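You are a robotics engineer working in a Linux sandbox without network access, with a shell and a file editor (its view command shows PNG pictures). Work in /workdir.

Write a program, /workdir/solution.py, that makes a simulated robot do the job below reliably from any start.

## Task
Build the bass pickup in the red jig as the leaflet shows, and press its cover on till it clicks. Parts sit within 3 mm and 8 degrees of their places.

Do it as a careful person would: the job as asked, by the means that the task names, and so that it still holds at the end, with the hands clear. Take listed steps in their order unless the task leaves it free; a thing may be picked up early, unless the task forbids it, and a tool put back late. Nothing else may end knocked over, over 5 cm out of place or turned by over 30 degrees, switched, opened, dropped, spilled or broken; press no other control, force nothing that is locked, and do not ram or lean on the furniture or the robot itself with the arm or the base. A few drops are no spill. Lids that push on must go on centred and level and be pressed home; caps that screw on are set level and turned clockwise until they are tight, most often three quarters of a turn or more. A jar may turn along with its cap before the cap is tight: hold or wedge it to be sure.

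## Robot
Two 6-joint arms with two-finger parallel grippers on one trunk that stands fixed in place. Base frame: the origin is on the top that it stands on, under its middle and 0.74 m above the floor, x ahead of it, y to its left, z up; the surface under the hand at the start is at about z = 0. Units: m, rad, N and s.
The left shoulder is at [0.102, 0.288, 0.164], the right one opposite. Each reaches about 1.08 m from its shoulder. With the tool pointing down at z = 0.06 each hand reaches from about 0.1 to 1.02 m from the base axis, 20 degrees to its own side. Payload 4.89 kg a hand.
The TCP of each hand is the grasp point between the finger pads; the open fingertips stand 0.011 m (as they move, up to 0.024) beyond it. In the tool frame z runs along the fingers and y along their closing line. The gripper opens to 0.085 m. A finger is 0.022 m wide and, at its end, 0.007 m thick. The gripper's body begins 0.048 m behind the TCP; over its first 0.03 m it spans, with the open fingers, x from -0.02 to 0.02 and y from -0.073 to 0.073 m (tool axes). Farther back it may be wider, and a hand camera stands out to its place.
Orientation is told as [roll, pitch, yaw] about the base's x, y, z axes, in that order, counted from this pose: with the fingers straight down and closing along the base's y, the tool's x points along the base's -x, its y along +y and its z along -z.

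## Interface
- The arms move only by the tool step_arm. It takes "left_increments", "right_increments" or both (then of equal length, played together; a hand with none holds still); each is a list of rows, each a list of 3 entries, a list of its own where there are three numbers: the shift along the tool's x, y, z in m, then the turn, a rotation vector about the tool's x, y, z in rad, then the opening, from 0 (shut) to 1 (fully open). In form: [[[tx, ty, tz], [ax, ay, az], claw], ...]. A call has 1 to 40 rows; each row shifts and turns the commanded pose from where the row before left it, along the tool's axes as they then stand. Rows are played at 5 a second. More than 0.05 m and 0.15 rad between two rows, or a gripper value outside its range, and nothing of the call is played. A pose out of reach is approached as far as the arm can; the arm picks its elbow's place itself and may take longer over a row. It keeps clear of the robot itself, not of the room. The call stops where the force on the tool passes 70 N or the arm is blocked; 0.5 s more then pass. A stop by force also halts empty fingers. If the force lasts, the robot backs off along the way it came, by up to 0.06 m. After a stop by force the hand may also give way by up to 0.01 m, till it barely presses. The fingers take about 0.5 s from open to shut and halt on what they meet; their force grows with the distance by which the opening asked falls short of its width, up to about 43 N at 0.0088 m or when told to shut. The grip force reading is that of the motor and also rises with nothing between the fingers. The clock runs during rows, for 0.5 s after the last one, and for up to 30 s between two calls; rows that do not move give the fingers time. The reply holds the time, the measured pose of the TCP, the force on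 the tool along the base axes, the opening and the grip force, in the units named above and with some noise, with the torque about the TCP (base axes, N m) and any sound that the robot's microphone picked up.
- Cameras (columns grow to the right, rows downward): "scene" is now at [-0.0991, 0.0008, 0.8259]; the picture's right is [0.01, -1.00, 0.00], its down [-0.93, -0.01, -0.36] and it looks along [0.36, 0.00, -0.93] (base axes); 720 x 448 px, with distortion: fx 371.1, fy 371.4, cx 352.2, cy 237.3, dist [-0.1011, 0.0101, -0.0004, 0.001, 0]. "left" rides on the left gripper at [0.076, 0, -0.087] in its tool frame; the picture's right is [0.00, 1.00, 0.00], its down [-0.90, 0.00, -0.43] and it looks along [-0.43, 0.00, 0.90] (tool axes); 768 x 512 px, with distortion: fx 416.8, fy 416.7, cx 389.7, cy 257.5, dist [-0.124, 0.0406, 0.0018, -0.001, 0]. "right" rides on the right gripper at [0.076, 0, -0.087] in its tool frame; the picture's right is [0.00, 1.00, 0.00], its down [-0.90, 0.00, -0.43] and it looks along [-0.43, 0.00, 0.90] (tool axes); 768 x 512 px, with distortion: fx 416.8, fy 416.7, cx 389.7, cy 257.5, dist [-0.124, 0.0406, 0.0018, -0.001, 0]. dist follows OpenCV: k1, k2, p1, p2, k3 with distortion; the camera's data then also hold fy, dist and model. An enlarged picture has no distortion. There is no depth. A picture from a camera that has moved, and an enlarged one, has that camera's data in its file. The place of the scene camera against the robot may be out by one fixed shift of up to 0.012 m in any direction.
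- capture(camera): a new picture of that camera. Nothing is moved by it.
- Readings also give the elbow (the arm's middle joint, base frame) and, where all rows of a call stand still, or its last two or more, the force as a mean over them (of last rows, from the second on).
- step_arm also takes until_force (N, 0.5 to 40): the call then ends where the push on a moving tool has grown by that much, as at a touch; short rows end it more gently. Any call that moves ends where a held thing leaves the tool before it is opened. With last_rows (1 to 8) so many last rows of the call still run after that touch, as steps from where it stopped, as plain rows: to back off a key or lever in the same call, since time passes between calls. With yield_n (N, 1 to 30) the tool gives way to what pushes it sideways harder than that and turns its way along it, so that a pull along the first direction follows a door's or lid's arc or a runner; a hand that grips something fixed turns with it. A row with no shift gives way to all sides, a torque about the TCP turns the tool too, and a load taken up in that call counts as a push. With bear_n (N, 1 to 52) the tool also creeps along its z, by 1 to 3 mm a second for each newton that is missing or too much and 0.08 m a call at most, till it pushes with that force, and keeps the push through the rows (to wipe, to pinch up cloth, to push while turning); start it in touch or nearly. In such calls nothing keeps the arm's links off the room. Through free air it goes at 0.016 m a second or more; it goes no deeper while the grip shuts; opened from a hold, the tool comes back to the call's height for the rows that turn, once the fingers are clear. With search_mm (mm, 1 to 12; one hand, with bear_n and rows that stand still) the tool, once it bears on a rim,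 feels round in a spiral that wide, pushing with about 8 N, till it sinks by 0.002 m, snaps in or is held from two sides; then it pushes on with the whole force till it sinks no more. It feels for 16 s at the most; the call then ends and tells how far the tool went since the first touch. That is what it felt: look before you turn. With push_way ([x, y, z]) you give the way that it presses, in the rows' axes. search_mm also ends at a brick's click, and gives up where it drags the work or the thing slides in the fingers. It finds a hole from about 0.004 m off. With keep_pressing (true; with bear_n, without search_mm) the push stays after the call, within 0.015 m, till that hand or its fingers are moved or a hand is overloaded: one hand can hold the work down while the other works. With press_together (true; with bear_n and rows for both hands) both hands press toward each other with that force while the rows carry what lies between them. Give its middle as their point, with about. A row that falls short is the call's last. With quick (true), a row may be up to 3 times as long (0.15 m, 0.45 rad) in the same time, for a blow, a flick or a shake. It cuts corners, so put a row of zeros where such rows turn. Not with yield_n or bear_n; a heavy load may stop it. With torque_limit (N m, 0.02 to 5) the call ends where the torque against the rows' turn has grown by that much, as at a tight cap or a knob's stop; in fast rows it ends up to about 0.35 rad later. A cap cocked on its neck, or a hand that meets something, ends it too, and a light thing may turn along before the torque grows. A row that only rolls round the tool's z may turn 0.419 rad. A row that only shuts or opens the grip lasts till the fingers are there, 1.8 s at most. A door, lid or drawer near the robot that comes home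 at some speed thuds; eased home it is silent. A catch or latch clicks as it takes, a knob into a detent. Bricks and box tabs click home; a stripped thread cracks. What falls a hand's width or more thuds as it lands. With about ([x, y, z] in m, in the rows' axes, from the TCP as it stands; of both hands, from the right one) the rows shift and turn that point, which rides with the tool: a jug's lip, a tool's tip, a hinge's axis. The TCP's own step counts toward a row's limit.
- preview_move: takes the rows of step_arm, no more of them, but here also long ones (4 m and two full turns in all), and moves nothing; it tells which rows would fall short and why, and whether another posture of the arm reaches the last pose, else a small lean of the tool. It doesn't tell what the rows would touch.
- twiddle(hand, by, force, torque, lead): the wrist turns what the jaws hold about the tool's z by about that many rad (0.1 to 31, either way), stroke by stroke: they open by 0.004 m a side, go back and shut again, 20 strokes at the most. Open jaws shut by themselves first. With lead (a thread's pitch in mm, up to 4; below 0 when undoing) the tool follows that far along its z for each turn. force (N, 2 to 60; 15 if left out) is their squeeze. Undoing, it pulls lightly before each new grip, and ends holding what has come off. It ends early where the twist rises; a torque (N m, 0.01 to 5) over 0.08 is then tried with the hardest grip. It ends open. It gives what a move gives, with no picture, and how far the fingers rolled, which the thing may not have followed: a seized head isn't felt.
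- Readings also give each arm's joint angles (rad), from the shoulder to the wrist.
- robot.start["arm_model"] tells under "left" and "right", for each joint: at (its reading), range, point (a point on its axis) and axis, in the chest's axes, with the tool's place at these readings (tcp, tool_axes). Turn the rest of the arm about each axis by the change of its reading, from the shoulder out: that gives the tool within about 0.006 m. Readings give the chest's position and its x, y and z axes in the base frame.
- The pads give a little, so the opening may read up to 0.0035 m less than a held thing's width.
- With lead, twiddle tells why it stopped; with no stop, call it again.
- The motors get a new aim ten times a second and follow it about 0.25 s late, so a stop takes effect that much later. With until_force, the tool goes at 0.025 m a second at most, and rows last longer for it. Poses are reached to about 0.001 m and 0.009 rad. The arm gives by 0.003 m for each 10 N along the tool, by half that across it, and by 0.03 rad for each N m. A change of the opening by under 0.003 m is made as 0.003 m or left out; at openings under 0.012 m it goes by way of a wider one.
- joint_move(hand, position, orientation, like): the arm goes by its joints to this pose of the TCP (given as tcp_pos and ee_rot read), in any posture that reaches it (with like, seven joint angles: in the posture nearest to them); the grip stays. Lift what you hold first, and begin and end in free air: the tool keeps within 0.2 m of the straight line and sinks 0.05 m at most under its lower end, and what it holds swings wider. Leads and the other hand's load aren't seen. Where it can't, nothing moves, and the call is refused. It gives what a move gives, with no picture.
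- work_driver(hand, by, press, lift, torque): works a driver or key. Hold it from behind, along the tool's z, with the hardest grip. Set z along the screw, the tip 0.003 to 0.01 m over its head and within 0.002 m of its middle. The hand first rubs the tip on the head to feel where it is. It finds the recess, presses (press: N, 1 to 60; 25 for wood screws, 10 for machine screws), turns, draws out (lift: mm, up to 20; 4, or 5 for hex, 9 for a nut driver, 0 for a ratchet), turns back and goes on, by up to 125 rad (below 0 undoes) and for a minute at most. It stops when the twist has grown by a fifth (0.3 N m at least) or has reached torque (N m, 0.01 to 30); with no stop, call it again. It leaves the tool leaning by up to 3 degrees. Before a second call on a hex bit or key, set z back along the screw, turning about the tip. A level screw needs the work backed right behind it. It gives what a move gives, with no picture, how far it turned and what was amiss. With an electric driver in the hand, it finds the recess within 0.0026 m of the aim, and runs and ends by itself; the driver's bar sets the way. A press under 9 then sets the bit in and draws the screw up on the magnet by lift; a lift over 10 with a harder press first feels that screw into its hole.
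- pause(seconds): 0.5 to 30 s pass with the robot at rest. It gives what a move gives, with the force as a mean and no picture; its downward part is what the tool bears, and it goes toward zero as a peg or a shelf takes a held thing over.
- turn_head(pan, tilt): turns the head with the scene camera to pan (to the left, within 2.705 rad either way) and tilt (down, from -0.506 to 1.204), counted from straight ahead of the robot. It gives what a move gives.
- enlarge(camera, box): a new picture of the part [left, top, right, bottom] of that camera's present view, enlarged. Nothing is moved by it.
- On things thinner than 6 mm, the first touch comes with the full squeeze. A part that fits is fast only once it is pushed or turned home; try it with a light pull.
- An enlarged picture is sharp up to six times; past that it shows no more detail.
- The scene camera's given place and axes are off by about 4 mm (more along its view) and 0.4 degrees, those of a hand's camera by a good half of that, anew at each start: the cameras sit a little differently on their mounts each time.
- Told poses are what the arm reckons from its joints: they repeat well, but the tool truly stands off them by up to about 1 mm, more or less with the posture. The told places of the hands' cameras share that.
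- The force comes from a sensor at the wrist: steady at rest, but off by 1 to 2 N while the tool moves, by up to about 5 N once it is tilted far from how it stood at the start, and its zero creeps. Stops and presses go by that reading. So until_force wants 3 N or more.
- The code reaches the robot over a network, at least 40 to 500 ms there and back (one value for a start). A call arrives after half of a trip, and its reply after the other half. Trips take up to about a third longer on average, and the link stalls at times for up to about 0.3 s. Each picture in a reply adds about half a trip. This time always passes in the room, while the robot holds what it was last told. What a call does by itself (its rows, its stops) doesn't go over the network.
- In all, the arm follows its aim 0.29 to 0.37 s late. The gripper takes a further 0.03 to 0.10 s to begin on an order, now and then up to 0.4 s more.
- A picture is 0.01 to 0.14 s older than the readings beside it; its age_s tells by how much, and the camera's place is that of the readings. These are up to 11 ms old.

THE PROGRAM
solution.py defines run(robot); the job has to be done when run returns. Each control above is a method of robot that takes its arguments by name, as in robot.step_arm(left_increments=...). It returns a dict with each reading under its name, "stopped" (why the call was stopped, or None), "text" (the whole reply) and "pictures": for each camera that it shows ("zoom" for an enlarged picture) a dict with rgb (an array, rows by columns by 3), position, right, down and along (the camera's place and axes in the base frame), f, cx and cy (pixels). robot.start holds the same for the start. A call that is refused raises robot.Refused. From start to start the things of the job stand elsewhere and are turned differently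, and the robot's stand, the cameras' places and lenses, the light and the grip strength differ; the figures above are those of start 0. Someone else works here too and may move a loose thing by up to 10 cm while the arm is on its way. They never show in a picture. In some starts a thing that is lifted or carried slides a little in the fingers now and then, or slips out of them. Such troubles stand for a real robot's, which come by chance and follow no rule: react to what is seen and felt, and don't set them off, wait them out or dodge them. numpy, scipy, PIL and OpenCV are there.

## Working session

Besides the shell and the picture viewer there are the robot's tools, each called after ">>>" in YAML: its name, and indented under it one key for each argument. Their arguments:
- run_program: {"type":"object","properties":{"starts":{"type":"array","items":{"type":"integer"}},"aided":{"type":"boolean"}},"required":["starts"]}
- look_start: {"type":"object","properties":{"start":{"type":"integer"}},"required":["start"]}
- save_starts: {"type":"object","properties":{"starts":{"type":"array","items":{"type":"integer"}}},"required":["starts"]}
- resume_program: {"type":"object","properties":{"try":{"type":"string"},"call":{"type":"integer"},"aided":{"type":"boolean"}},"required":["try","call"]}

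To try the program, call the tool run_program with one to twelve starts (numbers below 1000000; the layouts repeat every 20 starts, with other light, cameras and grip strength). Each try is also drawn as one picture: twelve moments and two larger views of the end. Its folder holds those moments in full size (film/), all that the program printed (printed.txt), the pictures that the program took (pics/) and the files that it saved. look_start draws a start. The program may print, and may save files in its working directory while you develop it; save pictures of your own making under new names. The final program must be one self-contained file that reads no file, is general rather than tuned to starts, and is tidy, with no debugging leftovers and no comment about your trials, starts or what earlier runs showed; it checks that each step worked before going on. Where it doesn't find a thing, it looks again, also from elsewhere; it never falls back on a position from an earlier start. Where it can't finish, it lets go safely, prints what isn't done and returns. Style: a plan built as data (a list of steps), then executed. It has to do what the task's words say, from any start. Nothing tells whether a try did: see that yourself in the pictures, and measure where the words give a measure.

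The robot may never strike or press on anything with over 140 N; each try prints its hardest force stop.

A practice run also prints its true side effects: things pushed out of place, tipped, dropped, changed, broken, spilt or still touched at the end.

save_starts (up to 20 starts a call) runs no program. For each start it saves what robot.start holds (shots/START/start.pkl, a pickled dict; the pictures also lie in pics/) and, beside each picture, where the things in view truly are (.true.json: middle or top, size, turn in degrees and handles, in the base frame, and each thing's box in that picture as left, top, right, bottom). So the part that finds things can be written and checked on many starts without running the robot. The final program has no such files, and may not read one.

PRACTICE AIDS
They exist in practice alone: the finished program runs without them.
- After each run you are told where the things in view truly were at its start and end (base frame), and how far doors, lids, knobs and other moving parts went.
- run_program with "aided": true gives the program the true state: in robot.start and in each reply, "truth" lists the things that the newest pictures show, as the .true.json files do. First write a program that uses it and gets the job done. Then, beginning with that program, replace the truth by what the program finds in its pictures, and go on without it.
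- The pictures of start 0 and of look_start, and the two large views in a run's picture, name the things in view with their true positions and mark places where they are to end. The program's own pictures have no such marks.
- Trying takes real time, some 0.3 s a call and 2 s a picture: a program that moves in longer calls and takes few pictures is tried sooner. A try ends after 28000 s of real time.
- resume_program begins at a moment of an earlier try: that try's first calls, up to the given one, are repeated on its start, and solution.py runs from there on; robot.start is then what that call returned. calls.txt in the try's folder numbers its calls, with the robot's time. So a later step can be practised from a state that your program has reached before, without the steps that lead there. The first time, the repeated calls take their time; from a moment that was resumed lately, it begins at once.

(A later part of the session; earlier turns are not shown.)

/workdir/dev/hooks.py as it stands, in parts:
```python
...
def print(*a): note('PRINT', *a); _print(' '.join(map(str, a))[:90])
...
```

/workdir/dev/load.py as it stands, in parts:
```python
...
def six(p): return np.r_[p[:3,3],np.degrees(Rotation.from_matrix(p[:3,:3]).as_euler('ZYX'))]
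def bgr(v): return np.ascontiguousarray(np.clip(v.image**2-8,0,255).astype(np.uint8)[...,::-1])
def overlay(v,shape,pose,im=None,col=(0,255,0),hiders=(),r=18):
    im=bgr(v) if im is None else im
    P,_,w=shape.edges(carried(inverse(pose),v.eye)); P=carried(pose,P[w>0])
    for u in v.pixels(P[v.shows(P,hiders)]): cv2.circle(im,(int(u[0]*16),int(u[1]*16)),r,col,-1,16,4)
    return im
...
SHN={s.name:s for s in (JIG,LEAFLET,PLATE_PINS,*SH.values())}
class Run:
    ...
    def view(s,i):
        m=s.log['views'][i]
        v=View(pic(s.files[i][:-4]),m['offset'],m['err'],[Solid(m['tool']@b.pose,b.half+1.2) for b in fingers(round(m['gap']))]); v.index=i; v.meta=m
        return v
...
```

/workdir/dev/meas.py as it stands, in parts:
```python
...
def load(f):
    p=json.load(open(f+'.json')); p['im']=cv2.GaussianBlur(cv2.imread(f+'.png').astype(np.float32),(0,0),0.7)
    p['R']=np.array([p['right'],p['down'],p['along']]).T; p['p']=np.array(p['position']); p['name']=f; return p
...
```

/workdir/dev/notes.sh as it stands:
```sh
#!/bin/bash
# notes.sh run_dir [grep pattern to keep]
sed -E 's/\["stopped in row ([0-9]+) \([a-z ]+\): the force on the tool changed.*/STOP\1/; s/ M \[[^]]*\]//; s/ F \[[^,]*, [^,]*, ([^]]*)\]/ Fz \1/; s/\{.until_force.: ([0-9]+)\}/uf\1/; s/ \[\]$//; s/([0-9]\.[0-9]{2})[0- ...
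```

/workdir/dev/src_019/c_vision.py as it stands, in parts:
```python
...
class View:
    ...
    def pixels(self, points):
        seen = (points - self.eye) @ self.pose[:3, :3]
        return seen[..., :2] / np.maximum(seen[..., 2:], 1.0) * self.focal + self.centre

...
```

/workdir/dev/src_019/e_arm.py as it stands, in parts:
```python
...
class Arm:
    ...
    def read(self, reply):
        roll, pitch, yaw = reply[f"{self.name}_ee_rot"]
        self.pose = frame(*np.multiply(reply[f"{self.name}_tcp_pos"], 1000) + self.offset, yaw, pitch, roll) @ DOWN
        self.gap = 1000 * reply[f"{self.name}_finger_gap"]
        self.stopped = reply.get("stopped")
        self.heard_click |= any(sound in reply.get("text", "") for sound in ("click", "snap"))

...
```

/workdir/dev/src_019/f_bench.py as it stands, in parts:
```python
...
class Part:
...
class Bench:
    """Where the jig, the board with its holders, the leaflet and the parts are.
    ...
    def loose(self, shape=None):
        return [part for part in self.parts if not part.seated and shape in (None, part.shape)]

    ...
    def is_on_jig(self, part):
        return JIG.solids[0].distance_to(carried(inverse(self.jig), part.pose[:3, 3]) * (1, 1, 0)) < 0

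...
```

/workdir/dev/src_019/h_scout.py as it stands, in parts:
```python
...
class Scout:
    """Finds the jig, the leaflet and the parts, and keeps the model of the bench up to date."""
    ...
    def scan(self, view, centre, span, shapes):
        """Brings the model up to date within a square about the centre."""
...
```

```bash
cd /workdir && W=175 dev/notes.sh runs/019_start44 | sed -n '/STEP pole piece 4 into the rear/,/STEP cover/p' | grep -v "refit_load\|call uf\|PRINT" | head -90
```

```text
 592  915.6 ==== STEP pole piece 4 into the rear coil
 597  928.6 search [141. 208.  16.] () {'lean': 0.0} v112
 600  932.2 search [311. 208.  16.] () {'lean': 0.0} v113
 603  935.6 search [481. 208.  16.] () {'lean': 0.0} v114
 606  939.8 search [481.  38.  16.] () {'lean': 0.0} v115
 609  943.0 search [311.  38.  16.] () {'lean': 0.0} v116
 612  947.1 search [141.  38.  16.] () {'lean': 0.0} v117
 617  960.0 search [ 141. -132.   16.] () {'lean': 0.0} v118
 620  963.5 search [ 311. -132.   16.] () {'lean': 0.0} v119
 623  967.3 search [ 481. -132.   16.] () {'lean': 0.0} v120
 626  970.9 search [ 480. -302.   16.] () {'lean': 0.0} v121
 629  974.3 search [ 310. -302.   16.] () {'lean': 0.0} v122
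 632  977.9 search [ 140. -302.   16.] () {'lean': 0.0} v123
 635  983.3 search [396. -47.  16.] () {'lean': 0.0} v124
 638  987.1 search [226. -47.  16.] () {'lean': 0.0} v125
 641  990.4 search [ 56. -46.  16.] () {'lean': 0.0} v126
 644  995.6 search [ 395. -217.   16.] () {'lean': 0.0} v127
 647  999.0 search [ 225. -217.   16.] () {'lean': 0.0} v128
 654 1009.1 search [ 248. -197.   20.] (125,)  v130
 654 1009.1 approach False v130 pole piece [247.5,-197.48,19.99,-0.0,0.0,-0.0] 0.71 right w9.5 open21.5 tilt0 hold[0.0,0.0,24.15]
 661 1020.0 search [ 248. -159.   29.] (125,)  v132
 661 1020.0 approach False v132 pole piece [248.39,-159.33,28.99,0.0,0.0,0.01] 0.69 right w9.5 open21.5 tilt0 hold[0.0,0.0,24.15]
 668 1031.1 search [ 249. -120.   29.] (125,)  v134
 668 1031.1 approach False v134 pole piece [249.41,-119.61,28.99,0.0,0.0,0.0] 0.71 right w9.5 open21.5 tilt0 hold[0.0,0.0,24.15]
 675 1042.3 search [313. -11.  52.] (125,)  v136
 675 1042.3 approach False v136 pole piece [312.56,-10.95,52.08,-0.0,0.0,0.0] 0.47 right w9.5 open21.5 tilt0 hold[0.0,0.0,24.15]
 679 1055.8 approach False v137 pole piece [271.21,-233.11,4.76,-105.09,90.0,165.38] 0.80 right w9.5 open13.0 tilt46 hold[-20.87,0.0,13.66]
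 683 1070.8 approach True v138 pole piece [271.55,-233.69,4.76,89.22,89.99,-0.4] 0.64 right w9.5 open21.5 tilt0 hold[-20.3,0.0,-4.0]
 688 1078.1 take gap 9.2
 695 1088.2 set_down [350.54,-101.69,13.75,89.95,90.0,0.0]
 702 1101.8 search [ 249. -156.   29.] (125,)  v141
 702 1101.8 approach False v141 pole piece [249.31,-155.92,28.97,-0.0,0.0,-0.01] 0.69 right w9.5 open21.5 tilt0 hold[0.0,0.0,24.15]
 709 1112.8 search [ 249. -119.   29.] (125,)  v143
 709 1112.8 approach False v143 pole piece [249.28,-119.34,28.99,-0.0,-0.0,0.0] 0.71 right w9.5 open21.5 tilt0 hold[0.0,0.0,24.15]
 709 1112.8 fetch SETBACK no pole piece can be taken
 714 1120.5   fit 1223 v 144 check_jig jig 0.91 [0.32,-0.11,0.08,-0.0,0.0,0.07]
 717 1123.8 search [227. -79.  16.] (110,)  v145
 720 1128.2 search [  55. -216.   16.] () {'lean': 0.0} v146
 723 1135.3 search [ 565. -217.   16.] () {'lean': 0.0} v147
 726 1139.4 search [ 395. -387.   16.] () {'lean': 0.0} v148
 729 1142.9 search [ 225. -387.   16.] () {'lean': 0.0} v149
 732 1146.3 search [  55. -386.   16.] () {'lean': 0.0} v150
 735 1151.9 search [ 565. -387.   16.] () {'lean': 0.0} v151
 740 1162.0 search [396. 123.  16.] () {'lean': 0.0} v152
 743 1166.2 search [226. 123.  16.] () {'lean': 0.0} v153
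 746 1169.7 search [ 56. 124.  16.] () {'lean': 0.0} v154
 749 1175.2 search [396. 293.  16.] () {'lean': 0.0} v155
 752 1179.1 search [226. 293.  16.] () {'lean': 0.0} v156
 753 1179.1   PREVIEW left hand would fall short: row 9 (row 9: the arm would meet the robot's body; short by 0.004 m and 0.0 rad; no clear posture reaches the last pose from 
 754 1179.1   PREVIEW left hand would fall short: row 9 (row 9: the arm would meet the robot's body; short by 0.004 m and 0.0 rad; no clear posture reaches the last pose from 
 755 1179.1   PREVIEW left hand would fall short: row 10 (row 10: the arm would meet the robot's body; short by 0.004 m and 0.0 rad; no clear posture reaches the last pose fro
 758 1183.1 search [ 56. 294.  16.] () {'lean': 0.0} v157
 761 1189.0 search [396. 463.  16.] () {'lean': 0.0} v158
 764 1192.6 search [226. 463.  16.] () {'lean': 0.0} v159
 767 1196.6 search [ 56. 464.  16.] () {'lean': 0.0} v160
 772 1204.4 search [ 395. -557.   16.] () {'lean': 0.0} v161
 775 1208.5 search [ 225. -557.   16.] () {'lean': 0.0} v162
 782 1220.9 search [ 206. -576.    5.] (125,)  v164
 782 1220.9 approach False v164 pole piece [206.47,-575.56,4.74,87.39,90.0,0.89] 0.45 right w9.5 open21.5 tilt46 hold[-20.87,0.0,-15.66]
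 785 1224.8 search [  55. -556.   16.] () {'lean': 0.0} v165
 788 1234.0 search [ 565. -557.   16.] () {'lean': 0.0} v166
 793 1243.0 search [141. 208.  16.] () {'lean': 0.3} v167
 796 1245.9 search [311. 208.  16.] () {'lean': 0.3} v168
 803 1259.3 search [240. 133.  20.] (125,)  v170
 803 1259.3 approach False v170 pole piece [240.25,132.78,19.98,-0.0,0.01,-0.0] 0.53 left w9.5 open21.5 tilt0 hold[0.0,0.0,24.15]
 806 1263.8 search [481. 208.  16.] () {'lean': 0.3} v171
 809 1267.7 search [481.  38.  16.] () {'lean': 0.3} v172
 812 1270.7 search [311.  38.  16.] () {'lean': 0.3} v173
 819 1281.4 search [245. 117.  20.] (125,)  v175
 819 1281.4 approach False v175 pole piece [244.84,117.47,19.96,-0.0,-0.0,0.0] 0.52 left w9.5 open21.5 tilt0 hold[0.0,0.0,24.15]
 826 1293.1 search [312.   6.  52.] (125,)  v177
 826 1293.1 approach False v177 pole piece [311.66,5.85,52.07,-0.0,0.0,-0.0] 0.46 left w9.5 open21.5 tilt0 hold[0.0,0.0,24.15]
 833 1313.1 search [332.  -5.  34.] (125,)  v179
 833 1313.1 approach False v179 pole piece [331.69,-5.13,34.1,0.0,-0.0,-0.0] 0.48 left w9.5 open21.5 tilt23 hold[-0.0,-14.4,27.74]
 840 1333.0 search [322.  79.  34.] (125,)  v181
 840 1333.0 approach False v181 pole piece [321.79,78.95,34.1,-0.0,-0.0,0.01] 0.45 left w9.5 open17.5 tilt23 hold[0.0,14.4,27.74]
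 847 1344.4 search [244. 124.  20.] (125,)  v183
 847 1344.4 approach False v183 pole piece [244.18,123.76,20.02,0.0,0.0,-0.01] 0.60 left w9.5 open21.5 tilt0 hold[0.0,0.0,24.15]
 850 1348.3 search [141.  38.  16.] () {'lean': 0.3} v184
 855 1359.7 search [ 141. -132.   16.] () {'lean': 0.3} v185
 858 1362.9 search [ 311. -132.   16.] () {'lean': 0.3} v186
 865 1373.3 search [301. -87.  29.] (125,)  v188
 865 1373.3 approach False v188 pole piece [301.36,-87.19,28.97,0.0,-0.0,0.0] 0.52 right w9.5 open21.5 tilt0 hold[0.0,0.0,24.15]
 865 1373.3 fetch SETBACK no pole piece can be taken
 870 1381.2   fit 1992 v 189 check_jig jig 0.91 [-0.37,0.2,0.17,-0.0,0.01,0.01]
 873 1384.1 search [301. -42.  16.] (110,)  v190
 876 1389.2 search [ 481. -132.   16.] () {'lean': 0.3} v191
 879 1393.0 search [ 480. -302.   16.] () {'lean': 0.3} v192
 882 1396.2 search [ 310. -302.   16.] () {'lean': 0.3} v193
 885 1399.7 search [ 140. -302.   16.] () {'lean': 0.3} v194
```

```bash
cd /workdir && W=175 dev/notes.sh runs/019_start44 | sed -n '/STEP pole piece 4 into the rear/,/STEP cover/p' | grep -v "refit_load\|call uf\|PRINT\|search" | sed -n '22,60p'; cat dev/t_plan.py | head -30; W=400 dev/notes.sh runs/019_start44 | grep "prepare"
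```

```text
 840 1333.0 approach False v181 pole piece [321.79,78.95,34.1,-0.0,-0.0,0.01] 0.45 left w9.5 open17.5 tilt23 hold[0.0,14.4,27.74]
 847 1344.4 approach False v183 pole piece [244.18,123.76,20.02,0.0,0.0,-0.01] 0.60 left w9.5 open21.5 tilt0 hold[0.0,0.0,24.15]
 865 1373.3 approach False v188 pole piece [301.36,-87.19,28.97,0.0,-0.0,0.0] 0.52 right w9.5 open21.5 tilt0 hold[0.0,0.0,24.15]
 865 1373.3 fetch SETBACK no pole piece can be taken
 870 1381.2   fit 1992 v 189 check_jig jig 0.91 [-0.37,0.2,0.17,-0.0,0.01,0.01]
 907 1430.0 approach False v201 pole piece [251.61,-165.4,28.98,0.0,-0.0,-0.0] 0.53 right w9.5 open21.5 tilt0 hold[0.0,0.0,24.15]
 914 1440.8 approach False v203 pole piece [249.25,-195.59,28.99,-0.0,-0.0,0.0] 0.73 right w9.5 open21.5 tilt0 hold[0.0,0.0,24.15]
 921 1451.7 approach False v205 pole piece [298.95,-197.34,19.99,-0.0,-0.0,0.0] 0.69 right w9.5 open21.5 tilt0 hold[0.0,0.0,24.15]
 928 1462.7 approach False v207 pole piece [300.39,-158.36,20.0,0.0,0.0,0.0] 0.70 right w9.5 open21.5 tilt0 hold[0.0,0.0,24.15]
 935 1473.3 approach False v209 pole piece [300.9,-119.78,28.99,0.0,0.0,0.01] 0.70 right w9.5 open21.5 tilt0 hold[0.0,0.0,24.15]
 942 1484.2 approach False v211 pole piece [301.06,-79.69,28.99,-0.0,-0.0,0.01] 0.71 right w9.5 open21.5 tilt0 hold[0.0,0.0,24.15]
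 949 1495.3 approach False v213 pole piece [300.94,-77.69,28.99,-0.0,0.0,-0.0] 0.74 right w9.5 open21.5 tilt0 hold[0.0,0.0,24.15]
 956 1512.8 approach False v215 pole piece [322.92,-8.48,52.1,-0.0,0.0,-0.0] 0.45 right w9.5 open21.5 tilt46 hold[-22.32,0.0,19.83]
 956 1512.8 fetch SETBACK no pole piece can be taken
 961 1520.5   fit 2395 v 216 check_jig jig 0.90 [0.6,-0.16,0.12,0.0,0.0,-0.02]
 973 1544.0 approach False v219 pole piece [336.12,71.51,52.05,0.0,0.0,0.0] 0.48 left w9.5 open21.5 tilt0 hold[0.0,0.0,24.15]
1040 1652.8 approach True v239 pole piece [349.96,-100.32,13.93,-90.73,89.99,179.63] 0.80 right w9.5 open21.5 tilt34 hold[-22.29,0.0,-12.56]
1045 1660.0 take gap 9.2
1052 1673.3 set_down [250.6,-21.61,20.0,134.95,0.0,180.0]
1056 1682.8 approach True v241 pole piece [250.94,-21.03,20.06,0.0,0.0,-0.01] 0.83 right w9.5 open21.5 tilt0 hold[0.0,0.0,24.15]
1061 1690.3 take gap 9.7
1064 1693.1   fit 2674 v 242 follow_jig jig 0.89 [-0.61,0.68,0.1,-0.02,0.0,-0.08]
1065 1693.1   fit 2679 v 243 line_up coil 0.84 [-0.22,0.01,0.0,0.0,-0.0,-0.08]
1073 1706.7 height_felt 0.3
1076 1710.0   fit 2680 v 244 follow_jig jig 0.88 [0.13,-0.58,-0.01,-0.05,0.03,0.02]
1077 1710.0   fit 2681 v 245 is_in_seat pole piece 0.87 [-0.4,0.17,0.0,-0.0,-0.0,0.0]
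1077 1710.0 is_in_seat True
1077 1710.0 ==== STEP cover on till it clicks
exec(open('dev/load.py').read())
from multiprocessing import Pool
import types
def fake(b):
    p=Pilot.__new__(Pilot); p.bench=b; p.working=None
    p.arms=[types.SimpleNamespace(name=n,side=s,pose=frame(400,520*s,320)@DOWN,is_barred_from=lambda p:False) for n,s in (('left',1),('right',-1))]
    return p
def job(d):
    cv2.setNumThreads(1); r=Run(d); b=Bench(r.log['jig'],r.log['jig'],r.log['leaflet']); pilot=fake(b); sc=Scout(pilot); pl=Planner(pilot)
    cache=d+'/parts.pkl'
    if not os.path.exists(cache):
        for c,i in r.log['cells']: sc.scan(r.view(i),c,95,list(STOCK))
        pickle.dump([(p.shape.name,p.pose,p.score) for p in b.parts],open(cache,'wb'))
    b.parts=[Part(SHN[n],p,s) for n,p,s in pickle.load(open(cache,'rb'))]
    plate=b.jig@frame(z=7-RECESS+1.25); o=d[-2:]+':'; t0=time.time()
    seats=[(PLATE,plate)]+[(SPACER,plate@frame(x,0,4.25,np.pi/2)) for x in (-40,40)]+[(BAR,plate@frame(z=4.25))]+[(COIL,plate@frame(0,y,13.25)) for y in (12,-12)]+[(POLE,plate@frame(x,y,12.25)) for y in (12,-12) for x in POLE_XS]+[(COVER,plate@frame(z=12.25))]
    for sh,seat in seats:
        if not b.loose(sh): o+=' [no %s]'%sh.name[:4]; b.parts.append(Part(sh,seat,1,True)); continue
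        part=min(b.loose(sh),key=lambda p:(not is_level(p),-p.score))
        for k in range(4):
            g=pl.grasp(part,alike(sh,seat),HANDLING[sh].drop) if is_level(part) else None; tag=''
            if g is None: g=pl.staging_grasp(part); tag='S'
            if g is None: o+=f' [FAIL {sh.name} {six(part.pose).round()}]'; break
            T=part.pose@g.hold; h=pl.release_height(g.arm,part,g.goal@g.hold,g.width,HANDLING[sh].drop)
            tl=np.degrees(tilt_of(T)); off=np.linalg.norm(carried(g.hold,(0,0,finger_reach(g.width)))[:2])
            if tag or tl>2 or off>2 or g.opening-g.width<8 or d[-2:]=='21': o+=f' {sh.name[:4]}{tag}({g.arm.name[0]} w{g.width:.0f}+{g.opening-g.width:.0f} t{tl:.0f} o{off:.0f} h{h})'
            part.pose=b.rests(sh,g.goal)[0] if tag else g.goal
            if not tag: break
        part.pose=seat; part.seated=True
    return o+' %.0fs'%(time.time()-t0)
 103  185.6 prepare spac [243,218,20] t0 0.92 | alni [241,149,20] t0 0.89 | cove [413,213,20] t0 0.84 | coil [458,-182,11] t17 0.84 | spac [243,263,20] t0 0.81 | coil [361,-137,15] t0 0.81 | base [326,213,18] t0 0.80 | pole [243,8,20] t0 0.69 | pole [250,-257,11] t0 0.69 | pole [123,-25,11] t0 0.65 | pole [223,-272,11] t0 0.64 | pole [191,-323,11] t0 0.67 | pole [142,-108,11] t0 0.59 | pole [275,-
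```

```bash
cd /workdir && export OMP_NUM_THREADS=1; cat > dev/t_g.py <<'E'
exec(open('/workdir/dev/load.py').read())
import types
r=Run('runs/019_start44'); st=pickle.loads(r.log['states']['rear coil onto its pins'])
b=Bench(st['jig'],st['board'],st['leaflet']); b.parts=[Part(SHN[p[0]],p[1],p[2],p[3]) for p in st['parts']]
sc=Scout(types.SimpleNamespace(bench=b)); v=r.view(57); sc.scan(v,np.array([344.,37,16]),110,[COIL,POLE,COVER]); im=bgr(v)
for p in b.loose():
    if b.is_on_jig(p): print(p.shape.name,six(p.pose),p.score); overlay(v,p.shape,p.pose,im,r=10)
c=v.pixels(b.jig[:3,3]).astype(int); cv2.imwrite('dev/m.png',cv2.resize(im[max(c[1]-150,0):c[1]+150,max(c[0]-200,0):c[0]+200],None,fx=2,fy=2))
E
python3 dev/t_g.py 2>&1 | grep -v -i "gimbal\|def six"
```

```text
pole piece [334.95   8.26  34.1   -0.    -0.     0.  ] 0.45514883229434605
```

View /workdir/dev/m.png

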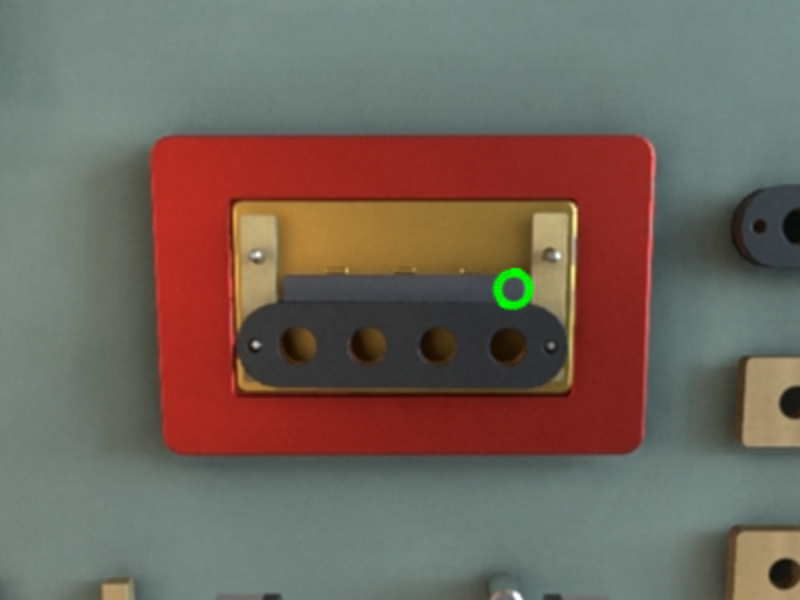

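```bash
cd /workdir && F='/SETBACK|approach|line_up|take|set_down|left the tool|STEP|height_felt|search/{if(z)print "   z:" z; z=""; print; next} /call uf3/{z=z " " $6}'; W=165 dev/notes.sh runs/019_start49 | sed -n '/STEP right spacer/,/STEP alnico/p' | awk "$F" | grep -v "fetch SET"; echo; W=165 dev/notes.sh runs/019_start53 | sed -n '/STEP left spacer/,/STEP right spacer/p;/STEP front coil/,/STEP rear coil/p;/STEP pole piece 3 into the front/,/STEP pole piece 4/p;/STEP pole piece 2 into the rear/,/STEP pole piece 3/p' | awk "$F" | grep -v "fetch SET\|carry_out\|set_down SET"
```

```text
 154  298.9 ==== STEP right spacer onto its pins
 158  305.5 approach True v35 spacer [242.01,264.99,19.93,-0.1,0.0,-0.0] 0.84 left w10 open22 tilt0 hold[0.0,0.0,22.35]
 163  314.3 take gap 9.5
 167  319.1   fit 369 v 37 line_up baseplate's pins 0.78 [-0.17,-0.26,-0.04,-0.01,0.0,0.15]
   z: 0.0655 0.0654 0.0652 0.0654 0.066 0.0659 0.0655 0.066 0.0661 0.0661 0.0661 0.0659 0.066
 206  379.2 insert SETBACK the spacer does not enter
   z: 0.0254
 214  394.0 set_down [189.71,160.29,3.0,-90.05,0.0,0.0]
 220  402.4 search [332.  -2.  16.] (110,)  v40
 224  410.8 approach True v41 spacer [189.44,160.14,3.01,-90.1,-0.01,0.0] 0.82 left w10 open22 tilt0 hold[0.0,0.0,22.35]
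 229  419.7 take gap 9.5
 231  422.4   call {} z 0.0977 Fz -0.8 gap 0.0036 ['stopped in row 8 (left hand): the held thing left the tool; the commanded pose is now the measured one']
 237  430.4 search [236. 113.  16.] (110,)  v43
 241  438.2 approach True v44 spacer [200.23,140.28,3.1,94.83,0.0,-0.02] 0.86 left w46 open58 tilt11 hold[0.0,6.56,21.2]
 246  447.0 take gap 45.9
 250  451.8   fit 445 v 46 line_up baseplate's pins 0.68 [-0.01,-0.63,-0.01,0.01,0.0,-0.01]
   z: 0.0642 0.0637 0.0643 0.0639
 268  485.9 height_felt -1.27
 272  489.6 ==== STEP alnico bar between the ribs

 132  286.9 ==== STEP left spacer onto its pins
 137  301.3 approach True v30 spacer [139.58,219.69,20.0,-0.2,0.02,0.0] 0.82 left w10 open22 tilt11 hold[-5.98,0.0,24.05]
 142  311.0 take gap 9.6
 146  314.9   fit 337 v 32 line_up baseplate's pins 0.77 [-0.15,-0.32,0.02,-0.0,-0.0,0.01]
   z: 0.0667 0.0672 0.0674 0.0666 0.0667 0.0674 0.0675 0.0675 0.0673 0.0673 0.0671 0.0675 0.0668
 185  381.4 insert SETBACK the spacer does not enter
   z: 0.0362
 193  397.3 set_down [307.58,119.71,12.0,90.03,0.0,0.0]
 199  405.7 search [218.  78.  16.] (110,)  v35
 203  418.4 approach True v36 spacer [307.67,120.61,12.03,90.04,-0.01,0.0] 0.74 left w10 open22 tilt0 hold[0.0,0.0,22.35]
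 208  428.4 take gap 9.6
 212  433.4   fit 367 v 38 line_up baseplate's pins 0.76 [-0.02,-0.09,-0.02,0.0,0.0,-0.22]
   z: 0.0642
 220  451.9 height_felt 0.43
 224  456.0 ==== STEP right spacer onto its pins
 280  556.2 ==== STEP front coil onto its pins
 289  577.4 search [ 258. -135.   15.] (125,)  v52
 289  577.4 approach False v52 coil [257.55,-135.16,15.0,90.04,-0.0,-0.0] 0.89 right w23 open35 tilt0 hold[0.0,0.0,20.78]
 293  585.5 approach True v53 coil [319.69,-165.62,15.19,86.87,-0.03,0.0] 0.88 right w23 open35 tilt0 hold[0.0,0.0,20.78]
 298  596.0   call {} z 0.0677 Fz 0.1 gap 0.0166 ['stopped in row 5 (right hand): the held thing left the tool; the commanded pose is now the measured one']
 298  596.0 take SETBACK the coil slipped out
 304  607.0 search [ 319. -166.   16.] (110,)  v55
 309  631.9 approach False v56 coil [349.67,57.09,12.17,84.7,2.56,27.24] 0.89 right w25.89 open37.894171063897936 tilt9 hold[-13.91,9.31,20.84]
 313  655.1 approach False v57 coil [349.77,57.99,11.53,84.66,2.31,26.91] 0.80 right w25.89 open30.894171063897936 tilt10 hold[6.09,8.98,20.11]
 317  676.0 approach True v58 coil [349.66,57.29,12.28,84.69,2.07,24.65] 0.84 right w25.89 open33.894171063897936 tilt9 hold[-13.91,8.98,20.11]
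 322  686.9 take gap 25.9
   z: 0.043
 329  699.8 set_down [267.68,-100.31,20.76,90.03,2.31,26.91]
 336  714.3 search [ 270. -100.   15.] (125,)  v61
 336  714.3 approach False v61 coil [270.4,-100.09,15.0,90.03,0.0,0.0] 0.84 right w23 open35 tilt0 hold[0.0,0.0,20.78]
 340  722.2 approach True v62 coil [263.56,-100.19,15.07,90.24,-0.01,-0.0] 0.87 right w23 open35 tilt0 hold[0.0,0.0,20.78]
 345  732.9 take gap 22.7
 349  736.6   fit 621 v 64 line_up baseplate's pins 0.76 [-0.19,-0.05,-0.0,0.0,0.0,-0.07]
   z: 0.0657
 357  754.6 height_felt 0.2
 361  759.0 ==== STEP rear coil onto its pins
 448  917.3 ==== STEP pole piece 3 into the front coil
 452  932.7 approach True v82 pole piece [176.83,-243.11,10.99,0.0,0.01,0.0] 0.88 right w9.5 open21.5 tilt46 hold[19.33,-11.16,24.43]
 456  940.1 take SETBACK the fingers did not close on the pole piece
 464  955.4 search [ 181. -246.   16.] (110,)  v84
 468  979.3 approach True v85 pole piece [160.79,-309.98,11.01,0.0,0.01,0.01] 0.92 right w9.5 open21.5 tilt23 hold[8.14,4.7,25.24]
 473  989.1 take gap 9.3
 477  995.6   fit 710 v 87 line_up coil 0.93 [0.29,-0.81,0.08,0.01,0.0,-0.05]
   z: 0.0739
 485 1013.2 height_felt 0.12
 489 1017.5 ==== STEP pole piece 4 into the front coil
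 539 1115.7 ==== STEP pole piece 2 into the rear coil
 543 1123.5 approach True v100 pole piece [161.72,-8.14,19.94,0.0,0.02,-0.0] 0.87 right w9.5 open17.5 tilt0 hold[0.0,0.0,24.15]
 548 1132.9   call {} z 0.076 Fz 0.2 gap 0.0032 ['stopped in row 5 (right hand): the held thing left the tool; the commanded pose is now the measured one']
 548 1132.9 take SETBACK the pole piece slipped out
 554 1140.4 search [161.  -8.  16.] (110,)  v102
 561 1156.1 search [238.  -4.  52.] (125,)  v104
 561 1156.1 approach False v104 pole piece [238.48,-3.66,52.14,0.0,0.0,0.0] 0.52 right w9.5 open21.5 tilt0 hold[0.0,0.0,24.15]
 568 1179.2 search [228.  -3.  34.] (125,)  v106
 568 1179.2 approach False v106 pole piece [227.53,-3.25,34.1,0.0,-0.0,-0.0] 0.48 right w9.5 open21.5 tilt23 hold[-0.0,-14.4,27.74]
 573 1197.6 approach True v107 pole piece [96.11,7.64,10.93,-0.0,0.01,0.0] 0.88 right w9.5 open21.5 tilt11 hold[9.8,-0.0,26.67]
 578 1207.2 take gap 9.6
 582 1212.5   fit 928 v 109 line_up coil 0.81 [0.28,1.03,0.1,0.0,0.0,-0.08]
   z: 0.0763
 590 1230.8 height_felt -0.0
 594 1234.8 ==== STEP pole piece 3 into the rear coil
```

```bash
cd /workdir && export OMP_NUM_THREADS=1; W=200 dev/notes.sh runs/019_start49 | sed -n '/^ 261/,/^ 272/p' | grep -v refit; W=200 dev/notes.sh runs/019_start53 | sed -n '/^ 452/,/^ 464/p'; python3 - <<'E'
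import pickle
L=pickle.load(open('runs/019_start53/log.pkl','rb'))
for n,k,o in L['calls']:
    if 450<=n<=459: print(n,k,o['right_tcp_pos'],o['right_ee_rot'],o['right_wrist_force'],o['right_finger_gap'],o['right_grasp_force'])
L=pickle.load(open('runs/019_start49/log.pkl','rb'))
for n,k,o in L['calls']:
    if 259<=n<=270: print(n,k,o['left_tcp_pos'],o['left_ee_rot'],o['left_wrist_force'],o['left_finger_gap'],o['left_grasp_force'])
E
S=700 N=2 python3 dev/show.py runs/019_start53 v82 v84; W=200 dev/notes.sh runs/019_start53 | grep "approach True.*pole"
```

```text
 261  470.0   call uf3 z 0.0639 Fz 0.2 gap 0.0459
 262  472.2   call uf8 z 0.0471 Fz 0.1 gap 0.0459
 268  485.9   call uf4 z 0.0514 Fz -0.8 gap 0.0092 STOP12
 268  485.9 height_felt -1.27
 271  489.6   fit 446 v 47 follow_jig jig 0.82 [-0.4,-0.82,0.16,-0.02,0.07,-0.31]
 272  489.6   fit 447 v 48 is_in_seat spacer 0.74 [-0.98,0.96,-0.0,-0.0,-0.0,0.14]
 452  932.7 approach True v82 pole piece [176.83,-243.11,10.99,0.0,0.01,0.0] 0.88 right w9.5 open21.5 tilt46 hold[19.33,-11.16,24.43]
 454  936.9   call uf4 z 0.038 Fz 1.8 gap 0.0221
 456  940.1 take SETBACK the fingers did not close on the pole piece
 456  940.1 fetch SETBACK the fingers did not close on the pole piece
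 456  940.1 PRINT pole piece 3 into the front coil: the fingers did not close on the pole piece
 461  949.7   fit 681 v 83 check_jig jig 0.89 [-0.29,0.36,-0.16,0.0,-0.0,-0.02]
 464  955.4 search [ 181. -246.   16.] (110,)  v84
451 {} [0.1958, -0.2542, 0.0677] [-0.002, 0.801, -0.525] [-0.7, -0.3, 1.7] 0.0221 0.0
453 {} [0.1958, -0.2541, 0.0554] [-0.002, 0.801, -0.525] [-1.0, -0.3, 1.9] 0.0221 0.1
454 {'until_force': 4} [0.1962, -0.2544, 0.038] [-0.002, 0.801, -0.525] [-0.9, 0.1, 1.8] 0.0221 0.0
455 {} [0.1961, -0.2545, 0.0351] [-0.002, 0.801, -0.525] [-0.8, 0.1, 1.7] 0.0221 0.0
456 {} [0.1963, -0.2545, 0.0352] [0.0, 0.801, -0.525] [-1.0, -0.1, 1.5] 0.0038 0.1
457 {} [0.1963, -0.2545, 0.0352] [0.0, 0.801, -0.525] [-0.8, -0.4, 1.5] 0.008 0.1
458 {} [0.1961, -0.2542, 0.0673] [0.0, 0.799, -0.525] [-0.9, 0.1, 1.4] 0.008 0.1
259 {} [0.3302, -0.0054, 0.0697] [0.0, -0.213, -1.573] [-0.4, 0.5, -1.8] 0.0459 35.2
260 {} [0.3291, -0.0066, 0.0675] [0.0, -0.204, -1.573] [-0.4, 0.3, -1.6] 0.0459 35.6
261 {'until_force': 3} [0.3296, -0.0067, 0.0639] [0.0, -0.204, -1.573] [0.5, 0.1, 0.2] 0.0459 35.2
262 {'until_force': 8} [0.3292, -0.0065, 0.0471] [0.0, -0.204, -1.573] [-0.3, 0.1, 0.1] 0.0459 35.4
263 {} [0.3291, -0.0063, 0.047] [0.0, -0.213, -1.573] [-0.3, 0.6, -0.3] 0.0512 0.1
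264 {} [0.3292, -0.0062, 0.079] [0.0, -0.213, -1.573] [-0.4, -0.2, -1.5] 0.0512 0.1
265 {} [0.3292, -0.0061, 0.0789] [0.0, -0.213, -1.573] [-0.3, -0.4, -2.0] 0.0067 0.0
267 {} [0.3294, -0.0, 0.0778] [-0.002, 0.0, -3.136] [0.3, 0.1, -1.1] 0.0067 0.1
268 {'until_force': 4} [0.3306, -0.0004, 0.0514] [-0.003, 0.002, -3.138] [-0.4, -0.2, -0.8] 0.0092 42.9
269 {} [0.3291, -0.0003, 0.086] [-0.002, 0.002, 3.135] [-0.3, 0.1, -1.2] 0.0092 43.3
270 {} [0.3291, -0.0003, 0.0859] [-0.002, 0.002, 3.135] [0.0, 0.0, -1.4] 0.0336 0.1
 402  835.6 approach True v72 pole piece [126.06,-35.3,20.02,0.0,0.01,0.0] 0.85 right w9.5 open21.5 tilt0 hold[0.0,0.0,24.15]
 427  880.6 approach True v77 pole piece [144.85,-243.73,11.0,0.0,0.01,0.0] 0.86 right w9.5 open21.5 tilt11 hold[0.0,4.8,23.67]
 452  932.7 approach True v82 pole piece [176.83,-243.11,10.99,0.0,0.01,0.0] 0.88 right w9.5 open21.5 tilt46 hold[19.33,-11.16,24.43]
 468  979.3 approach True v85 pole piece [160.79,-309.98,11.01,0.0,0.01,0.01] 0.92 right w9.5 open21.5 tilt23 hold[8.14,4.7,25.24]
 493 1032.8 approach True v90 pole piece [91.77,-235.73,10.98,0.0,0.01,0.01] 0.89 right w9.5 open21.5 tilt11 hold[0.0,4.8,23.67]
 518 1079.8 approach True v95 pole piece [82.75,-48.05,11.0,0.0,0.01,-0.0] 0.88 right w9.5 open21.5 tilt11 hold[8.49,-4.9,23.67]
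 543 1123.5 approach True v100 pole piece [161.72,-8.14,19.94,0.0,0.02,-0.0] 0.87 right w9.5 open17.5 tilt0 hold[0.0,0.0,24.15]
 573 1197.6 approach True v107 pole piece [96.11,7.64,10.93,-0.0,0.01,0.0] 0.88 right w9.5 open21.5 tilt11 hold[9.8,-0.0,26.67]
 605 1264.1 approach True v114 pole piece [162.84,-235.82,5.01,150.19,89.99,0.31] 0.85 right w9.5 open14.5 tilt34 hold[-22.29,0.0,-12.56]
 628 1314.9 approach True v118 pole piece [245.22,-158.67,20.01,0.0,0.0,0.0] 0.81 right w9.5 open21.5 tilt0 hold[0.0,0.0,24.15]
 653 1358.1 approach True v123 pole piece [161.27,-9.07,20.06,0.0,0.01,0.01] 0.84 right w9.5 open21.5 tilt0 hold[0.0,0.0,24.15]
```

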